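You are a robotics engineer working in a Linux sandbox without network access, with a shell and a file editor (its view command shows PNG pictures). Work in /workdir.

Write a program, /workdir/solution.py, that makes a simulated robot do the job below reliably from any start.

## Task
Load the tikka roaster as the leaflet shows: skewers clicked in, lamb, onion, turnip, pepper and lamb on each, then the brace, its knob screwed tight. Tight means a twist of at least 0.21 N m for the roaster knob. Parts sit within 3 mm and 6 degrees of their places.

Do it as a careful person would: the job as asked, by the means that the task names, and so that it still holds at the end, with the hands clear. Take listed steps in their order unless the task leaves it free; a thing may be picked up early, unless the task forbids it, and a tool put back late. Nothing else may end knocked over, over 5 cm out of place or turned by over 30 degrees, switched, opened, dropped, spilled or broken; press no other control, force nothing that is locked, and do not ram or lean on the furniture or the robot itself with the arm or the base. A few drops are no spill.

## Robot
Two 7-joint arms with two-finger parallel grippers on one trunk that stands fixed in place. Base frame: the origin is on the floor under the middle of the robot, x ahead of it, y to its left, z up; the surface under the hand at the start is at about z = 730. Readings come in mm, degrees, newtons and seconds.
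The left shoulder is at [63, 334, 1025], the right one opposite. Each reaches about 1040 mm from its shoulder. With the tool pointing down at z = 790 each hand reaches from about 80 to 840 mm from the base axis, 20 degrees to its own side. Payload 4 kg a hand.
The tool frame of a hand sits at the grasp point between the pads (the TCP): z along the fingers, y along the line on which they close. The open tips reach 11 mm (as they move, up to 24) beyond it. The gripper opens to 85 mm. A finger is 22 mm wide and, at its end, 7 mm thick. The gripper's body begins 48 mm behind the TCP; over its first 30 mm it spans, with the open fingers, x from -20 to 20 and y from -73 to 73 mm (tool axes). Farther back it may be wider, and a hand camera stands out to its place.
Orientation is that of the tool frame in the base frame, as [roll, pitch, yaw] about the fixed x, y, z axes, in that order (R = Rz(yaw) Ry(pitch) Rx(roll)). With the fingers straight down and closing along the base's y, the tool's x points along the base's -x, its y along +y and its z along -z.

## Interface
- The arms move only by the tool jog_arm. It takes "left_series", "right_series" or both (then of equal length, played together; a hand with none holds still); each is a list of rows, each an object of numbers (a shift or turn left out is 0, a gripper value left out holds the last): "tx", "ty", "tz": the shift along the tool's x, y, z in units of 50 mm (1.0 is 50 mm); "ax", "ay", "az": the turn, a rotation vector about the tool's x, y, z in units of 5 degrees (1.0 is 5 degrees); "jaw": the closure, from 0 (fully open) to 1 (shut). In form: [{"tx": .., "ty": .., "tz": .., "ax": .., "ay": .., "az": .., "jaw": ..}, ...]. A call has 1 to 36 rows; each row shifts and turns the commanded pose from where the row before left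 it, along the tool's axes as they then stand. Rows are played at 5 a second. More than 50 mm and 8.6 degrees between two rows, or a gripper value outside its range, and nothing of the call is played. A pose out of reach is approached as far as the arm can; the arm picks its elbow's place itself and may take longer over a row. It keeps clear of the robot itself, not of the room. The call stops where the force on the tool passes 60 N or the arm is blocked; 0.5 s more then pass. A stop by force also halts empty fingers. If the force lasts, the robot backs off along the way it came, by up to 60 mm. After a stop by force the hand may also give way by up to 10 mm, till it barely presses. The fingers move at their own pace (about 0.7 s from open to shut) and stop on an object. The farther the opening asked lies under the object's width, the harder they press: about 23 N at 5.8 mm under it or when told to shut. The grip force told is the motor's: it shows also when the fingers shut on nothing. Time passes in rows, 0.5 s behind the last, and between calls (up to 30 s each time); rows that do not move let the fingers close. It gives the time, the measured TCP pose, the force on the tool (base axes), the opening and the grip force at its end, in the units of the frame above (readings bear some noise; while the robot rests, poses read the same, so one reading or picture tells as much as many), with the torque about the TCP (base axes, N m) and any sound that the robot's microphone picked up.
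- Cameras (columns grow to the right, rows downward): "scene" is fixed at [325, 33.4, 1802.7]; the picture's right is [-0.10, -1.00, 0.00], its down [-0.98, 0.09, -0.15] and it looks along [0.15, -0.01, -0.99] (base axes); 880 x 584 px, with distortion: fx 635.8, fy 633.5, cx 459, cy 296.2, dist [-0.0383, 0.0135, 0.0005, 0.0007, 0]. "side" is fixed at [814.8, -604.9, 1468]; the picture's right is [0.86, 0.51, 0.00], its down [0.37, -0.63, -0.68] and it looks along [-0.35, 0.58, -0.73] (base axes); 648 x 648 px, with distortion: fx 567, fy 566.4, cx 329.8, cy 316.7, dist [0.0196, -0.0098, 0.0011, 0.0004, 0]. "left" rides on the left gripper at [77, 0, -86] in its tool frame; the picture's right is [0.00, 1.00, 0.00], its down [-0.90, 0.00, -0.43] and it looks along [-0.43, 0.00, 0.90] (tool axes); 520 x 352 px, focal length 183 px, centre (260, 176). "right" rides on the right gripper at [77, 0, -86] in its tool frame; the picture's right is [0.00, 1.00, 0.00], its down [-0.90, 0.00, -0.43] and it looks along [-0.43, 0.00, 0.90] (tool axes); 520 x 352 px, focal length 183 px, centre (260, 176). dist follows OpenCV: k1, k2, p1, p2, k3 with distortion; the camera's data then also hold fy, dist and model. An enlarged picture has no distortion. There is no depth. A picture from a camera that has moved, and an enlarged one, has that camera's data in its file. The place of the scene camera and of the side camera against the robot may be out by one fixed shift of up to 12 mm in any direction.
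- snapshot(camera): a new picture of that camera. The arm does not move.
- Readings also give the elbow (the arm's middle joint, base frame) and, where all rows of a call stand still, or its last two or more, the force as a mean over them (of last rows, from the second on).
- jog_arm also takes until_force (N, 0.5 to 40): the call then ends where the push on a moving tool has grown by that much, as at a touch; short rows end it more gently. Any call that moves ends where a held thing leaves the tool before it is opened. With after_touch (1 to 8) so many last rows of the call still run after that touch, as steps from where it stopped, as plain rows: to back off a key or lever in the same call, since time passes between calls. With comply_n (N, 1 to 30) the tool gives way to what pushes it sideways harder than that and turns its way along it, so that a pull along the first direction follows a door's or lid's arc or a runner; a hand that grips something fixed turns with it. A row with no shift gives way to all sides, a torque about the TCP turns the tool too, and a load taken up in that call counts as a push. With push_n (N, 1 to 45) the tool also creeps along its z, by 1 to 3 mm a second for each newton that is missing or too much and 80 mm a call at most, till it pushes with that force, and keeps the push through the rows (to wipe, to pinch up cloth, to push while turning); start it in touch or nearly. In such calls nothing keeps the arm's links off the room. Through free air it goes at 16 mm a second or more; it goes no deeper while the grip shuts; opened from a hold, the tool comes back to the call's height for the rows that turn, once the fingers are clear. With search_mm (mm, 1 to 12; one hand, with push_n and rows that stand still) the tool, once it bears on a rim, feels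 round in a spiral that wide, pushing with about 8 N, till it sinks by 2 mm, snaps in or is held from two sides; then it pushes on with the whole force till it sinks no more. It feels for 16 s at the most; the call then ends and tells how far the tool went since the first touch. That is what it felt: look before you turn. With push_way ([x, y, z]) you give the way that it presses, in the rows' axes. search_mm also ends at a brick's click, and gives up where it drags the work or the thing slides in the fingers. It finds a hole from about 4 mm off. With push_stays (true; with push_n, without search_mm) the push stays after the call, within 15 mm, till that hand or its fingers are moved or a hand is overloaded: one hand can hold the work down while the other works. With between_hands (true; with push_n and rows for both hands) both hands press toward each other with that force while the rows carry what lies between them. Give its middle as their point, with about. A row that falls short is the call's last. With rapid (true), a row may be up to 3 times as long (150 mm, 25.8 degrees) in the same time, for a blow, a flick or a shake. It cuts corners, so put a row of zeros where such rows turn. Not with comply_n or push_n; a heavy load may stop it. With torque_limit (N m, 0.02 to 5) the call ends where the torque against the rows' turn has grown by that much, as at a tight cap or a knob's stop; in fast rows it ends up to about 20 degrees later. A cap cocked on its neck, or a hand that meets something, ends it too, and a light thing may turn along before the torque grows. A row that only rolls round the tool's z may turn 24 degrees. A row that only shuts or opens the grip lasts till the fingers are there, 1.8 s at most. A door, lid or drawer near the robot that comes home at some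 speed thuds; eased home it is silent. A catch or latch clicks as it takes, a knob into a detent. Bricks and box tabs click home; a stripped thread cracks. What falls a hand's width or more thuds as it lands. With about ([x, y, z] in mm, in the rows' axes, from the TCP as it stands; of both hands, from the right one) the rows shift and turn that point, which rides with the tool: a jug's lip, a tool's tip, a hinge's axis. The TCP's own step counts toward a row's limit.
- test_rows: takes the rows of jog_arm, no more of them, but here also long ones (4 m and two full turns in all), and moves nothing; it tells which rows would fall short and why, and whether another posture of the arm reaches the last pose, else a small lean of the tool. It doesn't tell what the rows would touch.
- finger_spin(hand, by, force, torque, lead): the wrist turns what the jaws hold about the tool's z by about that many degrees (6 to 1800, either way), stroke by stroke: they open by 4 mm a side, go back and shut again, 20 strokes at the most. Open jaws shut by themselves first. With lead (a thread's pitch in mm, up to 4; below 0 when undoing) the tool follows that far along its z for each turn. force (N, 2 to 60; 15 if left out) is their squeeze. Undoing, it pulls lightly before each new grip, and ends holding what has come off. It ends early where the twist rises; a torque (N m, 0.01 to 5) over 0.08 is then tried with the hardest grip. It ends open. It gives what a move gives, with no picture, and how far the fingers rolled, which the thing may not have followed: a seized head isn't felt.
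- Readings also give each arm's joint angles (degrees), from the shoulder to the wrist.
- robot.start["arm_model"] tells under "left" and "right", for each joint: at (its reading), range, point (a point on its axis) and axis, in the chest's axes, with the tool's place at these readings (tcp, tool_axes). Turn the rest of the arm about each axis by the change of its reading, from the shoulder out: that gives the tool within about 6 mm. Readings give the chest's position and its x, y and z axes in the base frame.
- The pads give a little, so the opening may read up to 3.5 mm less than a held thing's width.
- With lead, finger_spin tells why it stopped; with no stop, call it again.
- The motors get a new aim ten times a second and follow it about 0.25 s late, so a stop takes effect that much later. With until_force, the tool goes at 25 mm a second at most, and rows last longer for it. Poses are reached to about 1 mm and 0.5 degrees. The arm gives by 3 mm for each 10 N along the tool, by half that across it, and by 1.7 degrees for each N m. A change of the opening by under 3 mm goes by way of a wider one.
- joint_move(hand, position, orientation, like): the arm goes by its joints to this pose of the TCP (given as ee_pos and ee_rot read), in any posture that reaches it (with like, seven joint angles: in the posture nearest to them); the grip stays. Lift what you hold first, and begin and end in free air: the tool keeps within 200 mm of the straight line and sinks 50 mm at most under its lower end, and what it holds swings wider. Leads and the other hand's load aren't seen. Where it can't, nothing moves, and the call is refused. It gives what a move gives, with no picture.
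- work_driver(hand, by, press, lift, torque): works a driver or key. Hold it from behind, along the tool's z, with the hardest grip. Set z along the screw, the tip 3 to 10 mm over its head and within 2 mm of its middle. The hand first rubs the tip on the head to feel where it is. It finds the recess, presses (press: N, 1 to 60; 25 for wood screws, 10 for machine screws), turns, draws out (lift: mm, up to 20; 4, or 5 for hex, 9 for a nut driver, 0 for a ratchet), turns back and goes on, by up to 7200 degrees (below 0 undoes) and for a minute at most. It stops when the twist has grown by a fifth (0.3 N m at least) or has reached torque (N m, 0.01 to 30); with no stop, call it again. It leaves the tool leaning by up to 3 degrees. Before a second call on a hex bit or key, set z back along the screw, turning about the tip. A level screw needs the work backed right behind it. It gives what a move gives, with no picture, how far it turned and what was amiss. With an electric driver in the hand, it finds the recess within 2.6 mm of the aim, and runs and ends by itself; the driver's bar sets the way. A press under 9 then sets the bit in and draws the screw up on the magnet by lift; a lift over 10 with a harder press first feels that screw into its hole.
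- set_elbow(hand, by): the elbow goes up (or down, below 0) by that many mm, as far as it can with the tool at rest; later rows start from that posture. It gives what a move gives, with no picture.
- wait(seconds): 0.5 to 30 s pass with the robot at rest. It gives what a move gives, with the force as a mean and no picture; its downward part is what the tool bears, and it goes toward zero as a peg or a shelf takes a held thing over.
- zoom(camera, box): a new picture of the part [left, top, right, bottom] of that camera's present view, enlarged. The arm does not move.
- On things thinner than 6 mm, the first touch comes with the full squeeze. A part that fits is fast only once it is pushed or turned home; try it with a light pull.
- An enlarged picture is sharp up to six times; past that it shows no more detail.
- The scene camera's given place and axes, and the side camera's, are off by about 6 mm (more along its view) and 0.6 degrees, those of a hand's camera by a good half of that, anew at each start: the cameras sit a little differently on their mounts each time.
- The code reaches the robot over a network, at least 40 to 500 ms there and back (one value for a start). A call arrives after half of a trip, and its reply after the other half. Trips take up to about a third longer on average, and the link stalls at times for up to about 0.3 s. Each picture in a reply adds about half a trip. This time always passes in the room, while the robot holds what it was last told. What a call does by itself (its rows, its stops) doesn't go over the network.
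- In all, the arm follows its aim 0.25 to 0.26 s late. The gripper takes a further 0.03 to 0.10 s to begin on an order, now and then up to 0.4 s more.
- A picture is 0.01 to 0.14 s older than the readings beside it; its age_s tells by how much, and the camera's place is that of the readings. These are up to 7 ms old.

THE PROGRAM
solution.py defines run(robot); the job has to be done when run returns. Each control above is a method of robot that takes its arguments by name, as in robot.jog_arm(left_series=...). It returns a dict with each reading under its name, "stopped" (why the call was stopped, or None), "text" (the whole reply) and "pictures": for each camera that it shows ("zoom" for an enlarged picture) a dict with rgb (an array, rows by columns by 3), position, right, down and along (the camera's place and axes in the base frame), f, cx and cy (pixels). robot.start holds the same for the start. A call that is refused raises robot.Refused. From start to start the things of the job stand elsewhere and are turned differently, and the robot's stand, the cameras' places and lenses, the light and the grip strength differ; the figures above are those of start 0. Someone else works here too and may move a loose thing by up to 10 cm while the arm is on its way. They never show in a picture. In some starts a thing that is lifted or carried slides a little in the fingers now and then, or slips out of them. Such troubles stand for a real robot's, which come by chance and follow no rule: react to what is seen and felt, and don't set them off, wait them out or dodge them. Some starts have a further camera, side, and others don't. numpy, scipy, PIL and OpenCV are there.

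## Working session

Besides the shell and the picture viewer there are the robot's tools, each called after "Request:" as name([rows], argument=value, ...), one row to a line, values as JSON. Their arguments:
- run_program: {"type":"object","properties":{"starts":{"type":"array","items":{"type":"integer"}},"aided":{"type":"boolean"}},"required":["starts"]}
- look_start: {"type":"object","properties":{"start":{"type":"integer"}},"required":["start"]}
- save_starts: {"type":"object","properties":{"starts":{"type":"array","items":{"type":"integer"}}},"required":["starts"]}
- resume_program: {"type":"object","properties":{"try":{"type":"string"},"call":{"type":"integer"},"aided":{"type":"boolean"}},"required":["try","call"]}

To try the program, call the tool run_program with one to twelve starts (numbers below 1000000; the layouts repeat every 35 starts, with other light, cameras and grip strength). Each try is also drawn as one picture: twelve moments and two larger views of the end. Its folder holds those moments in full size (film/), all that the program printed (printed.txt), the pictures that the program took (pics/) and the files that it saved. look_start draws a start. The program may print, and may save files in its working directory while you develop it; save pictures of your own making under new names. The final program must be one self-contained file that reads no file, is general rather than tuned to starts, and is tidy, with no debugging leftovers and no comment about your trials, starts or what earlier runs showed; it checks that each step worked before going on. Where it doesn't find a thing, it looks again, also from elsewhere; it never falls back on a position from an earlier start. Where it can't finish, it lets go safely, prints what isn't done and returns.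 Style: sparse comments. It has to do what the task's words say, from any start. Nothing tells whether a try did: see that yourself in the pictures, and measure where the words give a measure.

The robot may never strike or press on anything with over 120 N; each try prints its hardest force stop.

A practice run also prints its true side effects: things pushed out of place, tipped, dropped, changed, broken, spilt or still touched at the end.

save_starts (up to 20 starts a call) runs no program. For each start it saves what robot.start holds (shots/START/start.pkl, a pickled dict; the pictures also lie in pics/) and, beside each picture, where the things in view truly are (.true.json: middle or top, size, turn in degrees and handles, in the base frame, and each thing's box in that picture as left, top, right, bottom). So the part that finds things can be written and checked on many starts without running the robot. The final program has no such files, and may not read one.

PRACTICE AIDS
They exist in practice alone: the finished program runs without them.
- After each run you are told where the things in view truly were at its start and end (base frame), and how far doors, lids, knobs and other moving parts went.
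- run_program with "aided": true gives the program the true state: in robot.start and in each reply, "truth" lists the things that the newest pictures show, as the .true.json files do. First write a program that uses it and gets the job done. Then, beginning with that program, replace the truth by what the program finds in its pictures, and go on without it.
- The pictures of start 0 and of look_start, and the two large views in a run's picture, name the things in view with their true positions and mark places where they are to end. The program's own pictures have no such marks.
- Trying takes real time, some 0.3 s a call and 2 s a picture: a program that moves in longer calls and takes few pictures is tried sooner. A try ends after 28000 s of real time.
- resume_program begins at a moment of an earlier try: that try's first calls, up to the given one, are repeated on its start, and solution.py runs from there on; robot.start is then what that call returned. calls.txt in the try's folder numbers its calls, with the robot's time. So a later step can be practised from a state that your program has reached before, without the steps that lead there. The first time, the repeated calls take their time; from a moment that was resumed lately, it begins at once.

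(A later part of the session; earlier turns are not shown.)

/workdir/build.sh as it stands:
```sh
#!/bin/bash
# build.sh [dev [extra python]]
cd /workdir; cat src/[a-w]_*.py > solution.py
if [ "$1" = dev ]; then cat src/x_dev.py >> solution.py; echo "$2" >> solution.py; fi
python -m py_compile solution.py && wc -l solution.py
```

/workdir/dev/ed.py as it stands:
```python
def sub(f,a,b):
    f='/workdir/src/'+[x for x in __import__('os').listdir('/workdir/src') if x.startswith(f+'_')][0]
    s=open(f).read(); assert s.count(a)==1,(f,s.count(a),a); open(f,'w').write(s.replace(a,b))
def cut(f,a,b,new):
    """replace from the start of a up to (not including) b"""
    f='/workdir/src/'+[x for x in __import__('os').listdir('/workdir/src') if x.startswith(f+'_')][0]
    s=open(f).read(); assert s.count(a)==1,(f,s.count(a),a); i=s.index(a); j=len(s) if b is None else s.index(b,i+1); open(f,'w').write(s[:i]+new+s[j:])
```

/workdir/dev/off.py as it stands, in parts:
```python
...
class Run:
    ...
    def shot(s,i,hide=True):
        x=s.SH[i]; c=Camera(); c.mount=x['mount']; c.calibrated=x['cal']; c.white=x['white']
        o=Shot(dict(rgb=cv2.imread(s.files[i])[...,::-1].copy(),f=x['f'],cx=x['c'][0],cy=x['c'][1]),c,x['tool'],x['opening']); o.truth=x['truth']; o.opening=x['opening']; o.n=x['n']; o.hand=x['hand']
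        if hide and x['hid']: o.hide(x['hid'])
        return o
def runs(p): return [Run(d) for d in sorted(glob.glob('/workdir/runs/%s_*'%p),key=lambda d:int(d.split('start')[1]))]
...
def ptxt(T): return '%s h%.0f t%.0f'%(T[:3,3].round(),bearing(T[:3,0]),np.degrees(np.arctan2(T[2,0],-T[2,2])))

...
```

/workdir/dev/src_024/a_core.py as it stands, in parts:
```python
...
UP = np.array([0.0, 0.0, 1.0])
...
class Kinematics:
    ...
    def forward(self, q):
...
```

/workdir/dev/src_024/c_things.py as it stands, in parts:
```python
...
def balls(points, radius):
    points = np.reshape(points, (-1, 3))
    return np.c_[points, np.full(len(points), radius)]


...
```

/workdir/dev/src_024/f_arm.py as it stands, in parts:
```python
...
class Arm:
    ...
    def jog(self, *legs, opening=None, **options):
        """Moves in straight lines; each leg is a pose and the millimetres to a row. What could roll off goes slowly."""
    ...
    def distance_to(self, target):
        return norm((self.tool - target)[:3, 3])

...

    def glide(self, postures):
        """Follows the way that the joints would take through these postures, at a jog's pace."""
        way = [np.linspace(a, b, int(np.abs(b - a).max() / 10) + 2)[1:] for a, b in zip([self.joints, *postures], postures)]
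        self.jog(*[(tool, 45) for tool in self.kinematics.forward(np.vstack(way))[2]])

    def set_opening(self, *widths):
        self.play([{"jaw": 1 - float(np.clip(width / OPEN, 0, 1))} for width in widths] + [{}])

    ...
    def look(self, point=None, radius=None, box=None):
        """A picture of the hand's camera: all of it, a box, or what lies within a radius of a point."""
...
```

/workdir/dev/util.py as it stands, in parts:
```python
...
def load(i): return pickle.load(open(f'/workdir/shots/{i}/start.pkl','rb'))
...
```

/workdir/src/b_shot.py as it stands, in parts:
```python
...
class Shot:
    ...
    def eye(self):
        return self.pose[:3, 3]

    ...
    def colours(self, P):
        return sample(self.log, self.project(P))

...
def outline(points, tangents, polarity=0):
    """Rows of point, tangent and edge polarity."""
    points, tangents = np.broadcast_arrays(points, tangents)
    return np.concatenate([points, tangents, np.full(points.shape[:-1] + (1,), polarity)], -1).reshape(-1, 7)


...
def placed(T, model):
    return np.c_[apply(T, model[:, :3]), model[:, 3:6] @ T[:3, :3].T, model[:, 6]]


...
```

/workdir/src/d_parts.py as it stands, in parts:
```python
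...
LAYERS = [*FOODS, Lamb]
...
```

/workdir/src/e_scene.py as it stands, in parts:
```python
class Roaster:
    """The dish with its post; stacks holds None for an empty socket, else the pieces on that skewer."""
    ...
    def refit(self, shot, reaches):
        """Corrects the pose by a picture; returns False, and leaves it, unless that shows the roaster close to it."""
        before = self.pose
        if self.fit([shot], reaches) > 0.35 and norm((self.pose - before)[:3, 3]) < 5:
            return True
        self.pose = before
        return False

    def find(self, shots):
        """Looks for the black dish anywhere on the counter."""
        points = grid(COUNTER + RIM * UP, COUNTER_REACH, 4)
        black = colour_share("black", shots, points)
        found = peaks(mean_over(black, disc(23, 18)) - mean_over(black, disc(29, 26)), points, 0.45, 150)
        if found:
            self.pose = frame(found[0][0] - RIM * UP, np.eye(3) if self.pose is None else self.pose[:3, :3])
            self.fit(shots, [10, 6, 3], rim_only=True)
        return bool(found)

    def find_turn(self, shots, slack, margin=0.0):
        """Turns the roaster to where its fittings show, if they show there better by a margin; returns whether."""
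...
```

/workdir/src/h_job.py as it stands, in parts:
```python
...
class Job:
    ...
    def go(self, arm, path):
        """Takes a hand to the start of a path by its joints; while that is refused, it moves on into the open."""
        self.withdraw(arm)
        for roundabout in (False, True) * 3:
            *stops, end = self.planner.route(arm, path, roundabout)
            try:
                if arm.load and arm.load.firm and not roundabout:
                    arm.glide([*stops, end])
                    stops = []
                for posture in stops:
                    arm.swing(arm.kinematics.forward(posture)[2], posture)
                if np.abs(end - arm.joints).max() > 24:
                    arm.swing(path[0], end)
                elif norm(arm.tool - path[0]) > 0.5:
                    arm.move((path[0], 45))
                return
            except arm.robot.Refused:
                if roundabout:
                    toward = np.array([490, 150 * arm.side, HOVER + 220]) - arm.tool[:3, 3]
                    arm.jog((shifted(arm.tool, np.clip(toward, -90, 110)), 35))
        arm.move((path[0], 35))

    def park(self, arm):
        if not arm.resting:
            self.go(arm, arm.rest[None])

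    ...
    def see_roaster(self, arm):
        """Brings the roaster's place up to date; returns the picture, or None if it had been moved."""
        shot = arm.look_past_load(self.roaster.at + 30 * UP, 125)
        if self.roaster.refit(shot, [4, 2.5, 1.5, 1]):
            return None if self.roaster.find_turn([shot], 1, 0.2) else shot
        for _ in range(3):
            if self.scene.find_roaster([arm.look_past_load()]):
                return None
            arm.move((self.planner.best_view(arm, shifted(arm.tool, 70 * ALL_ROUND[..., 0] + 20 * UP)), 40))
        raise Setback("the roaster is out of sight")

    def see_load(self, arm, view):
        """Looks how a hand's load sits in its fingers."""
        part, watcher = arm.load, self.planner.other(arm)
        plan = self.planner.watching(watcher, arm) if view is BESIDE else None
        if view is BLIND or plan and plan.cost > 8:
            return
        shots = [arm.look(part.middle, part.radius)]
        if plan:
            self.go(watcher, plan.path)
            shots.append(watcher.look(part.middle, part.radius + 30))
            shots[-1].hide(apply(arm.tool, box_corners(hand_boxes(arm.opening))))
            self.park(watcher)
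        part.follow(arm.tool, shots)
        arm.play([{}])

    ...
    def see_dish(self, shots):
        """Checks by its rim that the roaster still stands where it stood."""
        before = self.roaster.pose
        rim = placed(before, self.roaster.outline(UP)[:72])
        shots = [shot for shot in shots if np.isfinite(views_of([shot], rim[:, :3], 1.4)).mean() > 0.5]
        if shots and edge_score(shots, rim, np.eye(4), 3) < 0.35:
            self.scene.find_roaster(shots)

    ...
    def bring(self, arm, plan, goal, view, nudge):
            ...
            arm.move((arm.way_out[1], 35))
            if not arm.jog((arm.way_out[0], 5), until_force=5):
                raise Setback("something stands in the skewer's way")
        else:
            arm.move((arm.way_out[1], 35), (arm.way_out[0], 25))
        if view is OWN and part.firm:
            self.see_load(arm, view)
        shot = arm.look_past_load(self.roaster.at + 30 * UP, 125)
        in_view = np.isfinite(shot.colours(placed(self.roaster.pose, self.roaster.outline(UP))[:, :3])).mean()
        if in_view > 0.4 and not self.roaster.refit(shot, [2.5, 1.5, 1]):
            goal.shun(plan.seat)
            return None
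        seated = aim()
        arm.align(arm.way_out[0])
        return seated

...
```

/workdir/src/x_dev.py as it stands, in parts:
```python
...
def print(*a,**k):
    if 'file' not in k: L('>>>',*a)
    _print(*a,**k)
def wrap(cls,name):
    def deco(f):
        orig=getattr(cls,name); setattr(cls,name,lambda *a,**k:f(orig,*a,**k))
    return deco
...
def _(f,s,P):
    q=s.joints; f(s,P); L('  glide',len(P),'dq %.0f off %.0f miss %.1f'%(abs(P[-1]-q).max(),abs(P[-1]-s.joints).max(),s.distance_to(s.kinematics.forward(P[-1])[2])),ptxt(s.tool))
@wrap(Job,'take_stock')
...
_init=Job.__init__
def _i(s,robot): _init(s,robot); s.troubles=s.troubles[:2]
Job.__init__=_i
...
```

View /workdir/v/a.png

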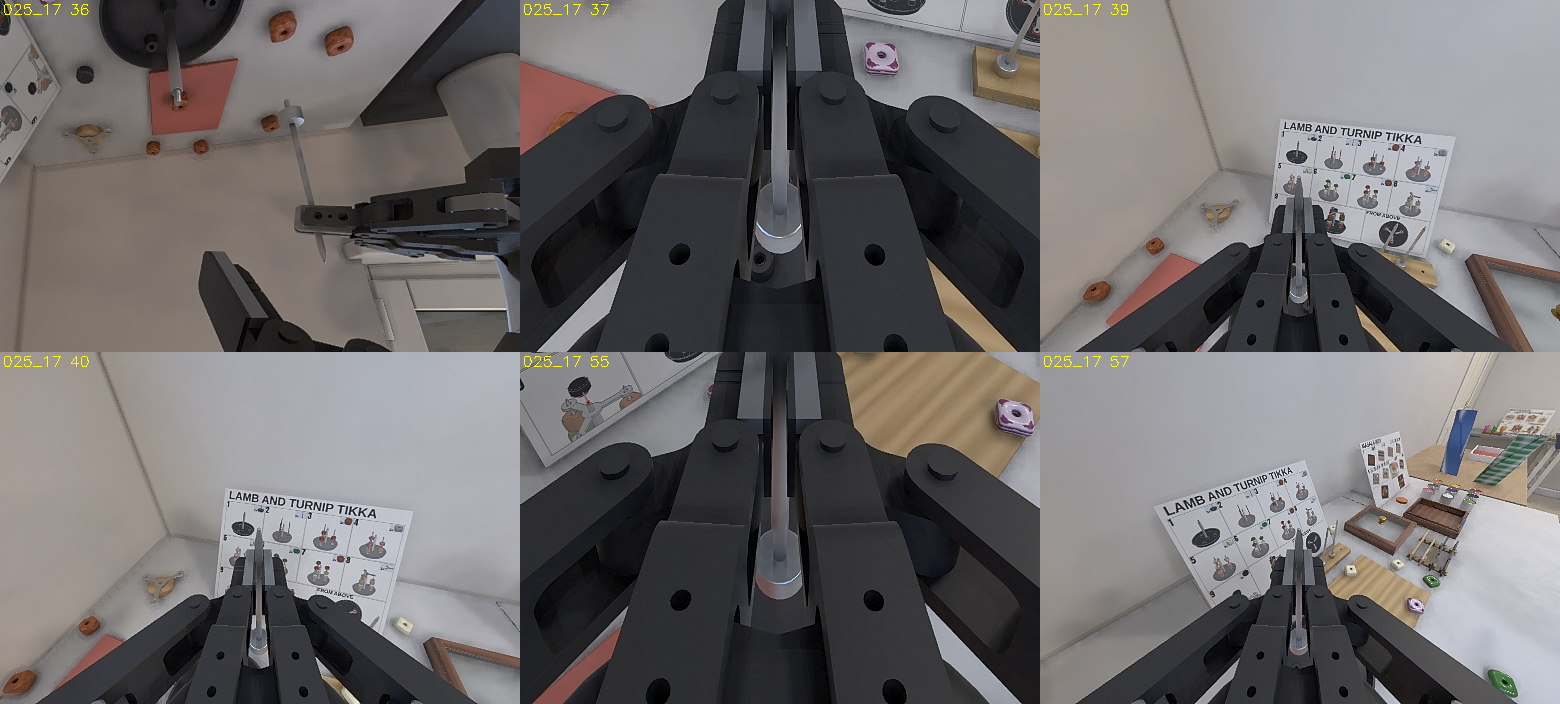

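```bash
cd /workdir; cat runs/02[1-5]_start*/log.txt | grep -c "glide "; grep -H "glide " runs/02[1-5]_start*/log.txt | awk '{ if ($8>35) print }' | cut -c6-110 | head -30; grep -H "blocked" runs/0[12]*_start*/log.txt | cut -c6-150 | tail -12; grep -H "REFUSED" runs/02[1-5]*_start*/log.txt | wc -l
```

```text
242
022_start0/log.txt: 119.0   64   glide 1 dq 36 off 20 miss 1.3 [ 498.1   38.  1069.6] h30 t20
022_start0/log.txt: 162.4   92   glide 1 dq 67 off 28 miss 1.5 [ 547.1   -2.3 1071.4] h75 t20
022_start0/log.txt: 209.5  122   glide 1 dq 32 off 4 miss 2.0 [ 527.2    7.3 1071.6] h60 t20
022_start0/log.txt: 271.0  158   glide 1 dq 34 off 9 miss 2.5 [519.8  77.7 972.5] h0 t0
022_start0/log.txt: 331.7  191   glide 1 dq 9 off 9 miss 1.3 [511.6  79.2 975.9] h-0 t13
022_start0/log.txt: 376.7  219   glide 1 dq 36 off 9 miss 3.4 [511.5  82.4 977.3] h0 t12
022_start10/log.txt: 129.0   64   glide 1 dq 15 off 6 miss 3.2 [ 558.7   45.9 1068. ] h76 t20
022_start10/log.txt: 154.6   78   glide 1 dq 43 off 17 miss 2.7 [ 534.2   85.3 1068.7] h46 t14
022_start10/log.txt: 176.5   91   glide 1 dq 18 off 18 miss 1.6 [ 535.5   83.6 1071.6] h46 t14
022_start10/log.txt: 197.7  104   glide 1 dq 18 off 18 miss 2.7 [ 532.3   83.  1072.5] h46 t14
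022_start10/log.txt: 216.6  115   glide 1 dq 19 off 18 miss 1.0 [ 534.7   85.2 1070.6] h46 t14
022_start10/log.txt: 238.7  128   glide 1 dq 19 off 18 miss 3.2 [ 537.1   83.9 1069.7] h46 t14
022_start10/log.txt: 263.6  142   glide 1 dq 19 off 18 miss 2.7 [ 536.3   83.4 1069.9] h46 t14
022_start10/log.txt: 292.1  157   glide 1 dq 23 off 20 miss 1.9 [ 725.1 -134.3 1041.4] h30 t17
022_start10/log.txt: 382.8  199   glide 1 dq 28 off 2 miss 3.8 [ 521.7   69.9 1072.9] h45 t20
022_start10/log.txt: 429.2  228   glide 1 dq 20 off 8 miss 5.0 [ 533.7   57.2 1068.4] h61 t20
022_start10/log.txt: 501.8  261   glide 2 dq 143 off 120 miss 3.3 [ 461.   250.3 1043.6] h-44 t55
022_start10/log.txt: 534.3  274   glide 1 dq 16 off 9 miss 2.9 [ 457.8  246.5 1046.1] h-45 t55
022_start10/log.txt: 561.2  286   glide 1 dq 17 off 7 miss 1.7 [ 460.2  250.3 1044.9] h-45 t55
022_start10/log.txt: 589.8  300   glide 1 dq 18 off 8 miss 1.0 [ 461.1  248.2 1046.3] h-45 t55
022_start10/log.txt: 618.6  314   glide 1 dq 19 off 12 miss 1.6 [ 459.1  247.5 1045.9] h-44 t55
022_start10/log.txt: 646.1  327   glide 1 dq 20 off 13 miss 1.5 [ 460.   248.8 1044.7] h-45 t55
022_start10/log.txt: 675.0  341   glide 1 dq 21 off 17 miss 2.1 [ 461.2  247.6 1045.5] h-45 t55
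022_start10/log.txt: 862.1  430   glide 2 dq 123 off 111 miss 3.0 [ 474.4  231.9 1080.8] h-45 t65
022_start10/log.txt: 881.0  441   glide 1 dq 29 off 17 miss 2.4 [ 477.1  230.7 1082.2] h-45 t65
022_start10/log.txt: 893.9  451   glide 1 dq 32 off 15 miss 1.9 [ 476.7  232.5 1081.1] h-45 t65
022_start13/log.txt: 130.3   75   glide 1 dq 16 off 2 miss 1.5 [ 499.1   32.5 1070.8] h75 t12
022_start13/log.txt: 170.1  102   glide 1 dq 21 off 18 miss 1.4 [ 492.5    6.4 1070.6] h75 t20
022_start13/log.txt: 211.7  129   glide 1 dq 25 off 1 miss 1.0 [ 474.7   46.4 1072. ] h45 t12
022_start13/log.txt: 377.5  225   glide 1 dq 36 off 3 miss 0.8 [459.1  88.  975.8] h-0 t12
019_start22/log.txt: 423.9  246    jog_arm | stopped in row 6 (left hand): the arm was blocked [358.4 189.2 869.4] F [-0.3 -0.4 -0.9]
019_start22/log.txt: 431.2  251    jog_arm | stopped in row 6 (left hand): the arm was blocked (upper arm on something outside) [357.9 188.2 875.
019_start22/log.txt: 434.8  254    jog_arm | stopped in row 2 (left hand): the arm was blocked (upper arm on something outside) [ 353.5  184.6 10
019_start22/log.txt: 438.6  257    jog_arm | stopped in row 5 (left hand): the arm was blocked [360.4 192.3 893.1] F [-0.3 -0.8 -0.1]
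019_start22/log.txt: 442.4  260    jog_arm | stopped in row 2 (left hand): the arm was blocked (upper arm on something outside) [ 354.7  184.9 10
024_start0/log.txt: 463.6  246    jog_arm | stopped in row 25 (left hand): the arm was blocked (upper arm on something outside) [ 371.    80.  10
024_start6/log.txt: 867.4  380    jog_arm | stopped in row 27 (left hand): the arm was blocked (upper arm on something outside) [ 346.    89.6 10
025_start12/log.txt: 371.7  168    jog_arm | stopped in row 32 (left hand): the arm was blocked (upper arm on something outside) [ 565.    94.  1
025_start17/log.txt: 337.8  155    jog_arm | stopped in row 7 (left hand): the arm was blocked (upper arm on something outside) [ 337.1   46.9 10
025_start17/log.txt: 511.3  240    jog_arm | stopped in row 7 (left hand): the arm was blocked (upper arm on something outside) [ 337.3   49.9 10
025_start17/log.txt: 598.1  280    jog_arm | stopped in row 19 (left hand): the arm was blocked (upper arm on something outside) [ 685.   143.3 1
025_start17/log.txt: 600.0  281    jog_arm | stopped in row 3 (left hand): the arm was blocked (upper arm on something outside) [ 672.7  127.7 10
9
```

```bash
cd /workdir/dev; export OMP_NUM_THREADS=1; cat > gl.py <<'E'
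from off import *
for nm,n0 in (('024_0',246),('024_6',380),('025_12',168),('025_17',155),('025_17',280)):
    r=Run(nm); print(nm)
    L=[c for c in r.CALLS if c[1]=='left' and c[0]<=n0][-40:]
    last=None; out=[]
    for n,h,c,k,rep in L:
        q=np.array(rep['left_joint angles'])
        if last is None or abs(q-last).max()>8: out.append((n,c,q.round(),np.array(rep['left_elbow']).round(),ptxt(k['tool']),k.get('like') and np.round(k['like'])))
        last=q
    for o in out[-3:]: print('  ',*o)
    print([l.strip()[:120] for l in open(r.d+'/log.txt') if 'route' in l and abs(int(l.split()[1])-n0)<2])
E
python gl.py; cd ..; grep -H "glide " runs/02[1-5]_start*/log.txt | sed 's/.*glide//' | awk '$5>35' | wc -l
```

```text
024_0
18Traceback (most recent call last):
  File "/workdir/dev/gl.py", line 7, in <module>
    q=np.array(rep['left_joint angles'])
               ~~~^^^^^^^^^^^^^^^^^^^^^
KeyError: 'left_joint angles'
```

```bash
cd /workdir/dev; export OMP_NUM_THREADS=1; sed -i "s/c\[1\]=='left' and/c[1]=='left' and 'left_joint angles' in c[4] and/" gl.py; python gl.py
```

```text
024_0
   237 jog_arm [ 36.  62. -54. 104.  80.  90.  18.] [ 364.  120. 1226.] [394.  28. 803.] h-145 t-41 None
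   245 jog_arm [ 31.  44. -64.  96.  67. 101.  36.] [ 315.  190. 1329.] [392.  27. 980.] h-145 t-41 None
   246 jog_arm [-32.  27. -68. 103.  -4.  58.  77.] [ 213.  437. 1403.] [ 371.   80. 1022.] h-107 t30 None
['457.3  245   route [0.3, 0.2] end 2.4 [ 31.  44. -64.  96.  67. 101.  36.] [ 55.  24.  87. 140. -91.  74. 134.] 0.3s']
024_6
   371 jog_arm [ 31.  55. -57. 128.  95.  78.  23.] [ 363.  163. 1269.] [363.  41. 805.] h-174 t-37 None
   379 jog_arm [ 16.  33. -75. 116.  71.  80.  53.] [ 279.  278. 1381.] [364.  39. 979.] h-174 t-37 None
   380 jog_arm [-25.  37. -76.  97.  11.  72.  35.] [ 281.  442. 1365.] [ 346.   90. 1011.] h-83 t16 None
['861.0  379   route [0.2, 0.2] end 3.6 [ 16.  33. -75. 116.  71.  80.  53.] [ 65.  23.  94. 143. -93.  70. 133.] 0.5s']
025_12
   161 jog_arm [ 26.  65. -48.  70.  82.  60. -90.] [ 404.  167. 1210.] [ 623. -117.  813.] h-3 t31 None
   167 jog_arm [ 27.  47. -57.  76.  70.  74. -89.] [ 331.  197. 1316.] [ 523. -112.  982.] h-3 t31 None
   168 jog_arm [-16.  56. -62.  57.   9.  87. -94.] [ 392.  435. 1263.] [ 565.   94. 1017.] h65 t-38 None
['363.5  167   route [0.1, 0.2] end 0.0 [ 27.  47. -57.  76.  70.  74. -89.] [  1.  47.   0.  58. -42.  93. -65.] 0.4s']
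025_17
   153 jog_arm [  23.   28.  -36.  112.  106.   78. -132.] [ 240.  260. 1398.] [ 605.  115. 1124.] h15 t78 None
   154 jog_arm [-14.  33. -72.  84.  16.  83. -42.] [ 280.  394. 1381.] [ 374.   72. 1056.] h-15 t-10 None
   155 jog_arm [-22.  37. -77.  94.   7.  70. -24.] [ 282.  435. 1365.] [ 337.   47. 1039.] h-29 t-7 None
[]
025_17
   270 jog_arm [ 36.  30. -24. 109. -78. -78.  46.] [ 230.  213. 1390.] [ 593.   80. 1104.] h15 t78 None
   272 jog_arm [ 33.  34. -23.  97. -76. -73.  55.] [ 257.  212. 1376.] [ 662.   62. 1125.] h15 t78 None
   280 jog_arm [ -25.   36.  -64.   88. -127.  -38.  167.] [ 275.  441. 1368.] [ 685.  143. 1068.] h-46 t40 None
['592.8  279   route [1.3, 0.1] end 0.0 [ 33.  34. -23.  97. -76. -73.  55.] [34. 25. 21. 96. -3. 68. 40.] 0.4s', '598.1  280   route [2.2, 0.1] end 0.0 [ -25.   36.  -64.   88. -127.  -38.  167.] [34. 25. 21. 96. -3. 68. 40.] 0.3s', '600.0  281   route [2.5, 0.1] end 0.0 [ -26.   36.  -67.   89. -126.  -39.  166.] [34. 25. 21. 96. -3. 68. 40.] 0.3s']
```

```bash
cd /workdir/dev; export OMP_NUM_THREADS=1; cat > gl2.py <<'E'
from off import *
out=[]
for p in ('021','022','023','024','025'):
  for r in runs(p):
    C={c[0]:c for c in r.CALLS}
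    for l in open(r.d+'/log.txt'):
        w=l.split()
        if len(w)>3 and w[2]=='glide':
            c=C[int(w[1])]
            if c[1]+'_elbow' in c[4]: out.append((c[1]=='left',int(w[3]),int(w[5]),int(w[7]),c[4][c[1]+'_elbow'][1]))
    big=[(c[0],c[2],round(c[4]['left_elbow'][1])) for c in r.CALLS if c[1]=='left' and 'left_elbow' in c[4] and c[4]['left_elbow'][1]>400 and c[2] in('jog_arm','joint_move')]
    if big: print(r.d[-12:],big[:5],len(big))
out=np.array(out)
for lo,hi in ((0,30),(30,50),(50,70),(70,90),(90,200)):
    m=(out[:,2]>=lo)&(out[:,2]<hi); L=m&(out[:,0]==1)
    print(lo,hi,m.sum(),'off',np.percentile(out[m,3],[50,90,100]),'left elbow',np.sort(out[L,4])[-4:])
E
python gl2.py
```

```text
s/024_start0 [(246, 'jog_arm', 437)] 1
s/024_start6 [(380, 'jog_arm', 442)] 1
/025_start12 [(168, 'jog_arm', 435)] 1
/025_start17 [(155, 'jog_arm', 435), (240, 'jog_arm', 435), (280, 'jog_arm', 441), (281, 'jog_arm', 441)] 4
0 30 134 off [ 7. 18. 31.] left elbow [276.8 280.8 314.5 322.9]
30 50 58 off [12.5 23.3 37. ] left elbow [263.1 271.1 276.4 289.9]
50 70 17 off [19.  28.8 63. ] left elbow [152.7 204.3 216.1 218.1]
70 90 6 off [24.  37.5 41. ] left elbow []
90 200 23 off [ 47.  153.2 170. ] left elbow [435.4 436.6 441.2 441.5]
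```

```bash
cd /workdir/dev; export OMP_NUM_THREADS=1 OPENBLAS_NUM_THREADS=1; cat > e26.py <<'E'
from ed import *
sub('h',"""                if arm.load and arm.load.firm and not roundabout:
                    arm.glide([*stops, end])
                    stops = []
""","""                if arm.load and arm.load.firm and not stops and np.abs(end - arm.joints).max() < 80:
                    arm.glide(end)
""")
cut('f',"    def glide(self, postures):","    def set_opening",'''    def glide(self, posture):
        """Follows the way that the joints would take to a posture close by, at a jog's pace."""
        way = np.linspace(self.joints, posture, int(np.abs(posture - self.joints).max() / 10) + 2)[1:]
        self.jog(*[(tool, 45) for tool in self.kinematics.forward(way)[2]])

''')
sub('x',"L('  glide',len(P),'dq %.0f off %.0f miss %.1f'%(abs(P[-1]-q).max(),abs(P[-1]-s.joints).max(),s.distance_to(s.kinematics.forward(P[-1])[2]))","L('  glide',1,'dq %.0f off %.0f miss %.1f'%(abs(P-q).max(),abs(P-s.joints).max(),s.distance_to(s.kinematics.forward(P)[2]))")
sub('e',"""    def find(self, shots):""","""    def hidden_in(self, shot):
        return np.isfinite(shot.colours(placed(self.pose, self.outline(UP))[:, :3])).mean() < 0.4

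    def find(self, shots):""")
sub('h',"""        in_view = np.isfinite(shot.colours(placed(self.roaster.pose, self.roaster.outline(UP))[:, :3])).mean()
        if in_view > 0.4 and not self.roaster.refit(shot, [2.5, 1.5, 1]):""","""        if not self.roaster.hidden_in(shot) and not self.roaster.refit(shot, [2.5, 1.5, 1]):""")
sub('h',"""            return None if self.roaster.find_turn([shot], 1, 0.2) else shot
""","""            return None if self.roaster.find_turn([shot], 1, 0.2) else shot
        if isinstance(arm.load, Skewer) and self.roaster.hidden_in(shot):
            return shot
""")
sub('h',"""            self.park(watcher)
""","""            self.see_dish([watcher.look()])
            self.park(watcher)
""")
E
python e26.py; cd ..; grep -n "hidden_in" src/*.py; python - <<'E'
import sys; sys.path.insert(0,'dev')
from off import *
for p in ('021','025'):
    o=[]
    for r in runs(p):
        for e in r.EV:
            if e['name']=='roaster' and len(e['shots'])==1:
                R=Roaster(); R.pose=e['after']; R.stacks=[None if x is None else [globals()[k.capitalize()](np.eye(4)) for k in x] for x in e['stacks']]; R.braced=e['braced']
                s=r.shot(e['shots'][0])
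                if s.opening<8: o.append((np.isfinite(s.colours(placed(R.pose,R.outline(UP))[:,:3])).mean(),e['res']))
    o=np.array(o); print(p,len(o),np.percentile(o[:,0],[0,5,10,25,50]), o[o[:,0]<0.45].round(2).tolist()[:30])
E
```

```text
src/e_scene.py:104:    def hidden_in(self, shot):
src/h_job.py:133:        if isinstance(arm.load, Skewer) and self.roaster.hidden_in(shot):
src/h_job.py:374:        if not self.roaster.hidden_in(shot) and not self.roaster.refit(shot, [2.5, 1.5, 1]):
021 63 [0.71 0.85 0.85 0.86 0.98] []
025 70 [0.   0.   0.   0.53 0.86] [[0.28, 0.93], [0.22, 0.88], [0.29, 0.88], [0.21, 0.85], [0.0, 0.0], [0.0, 0.0], [0.0, 0.0], [0.0, 0.0], [0.0, 0.0], [0.0, 0.0], [0.0, 0.0], [0.0, 0.0], [0.0, 0.0], [0.0, 0.0]]
```

```bash
cd /workdir/dev; export OMP_NUM_THREADS=1 OPENBLAS_NUM_THREADS=1; python - <<'E'
from ed import *
sub('h',"""            self.see_dish([watcher.look()])
""","")
sub('x',"def _i(s,robot): _init(s,robot); s.troubles=s.troubles[:2]","""def _i(s,robot): _init(s,robot); s.troubles=s.troubles[:2]; ST['food']=[t['centre'] for t in robot.start.get('truth',[]) if 'piece' in t['name']]
@wrap(Scene,'obstacles')
def _(f,s,*a): return f(s,*a) if LAYERS or not ST['food'] else np.vstack([f(s,*a),balls(np.array(ST['food'],float),18)])""")
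E
cd ..; ./build.sh dev "LIMIT=1300; LAYERS[:]=[]; DROPS.update(brace=1,knob=1)"; python -c "import solution"; rm -rf dev/src_026; cp -r src dev/src_026
```

```text
2442 solution.py
```

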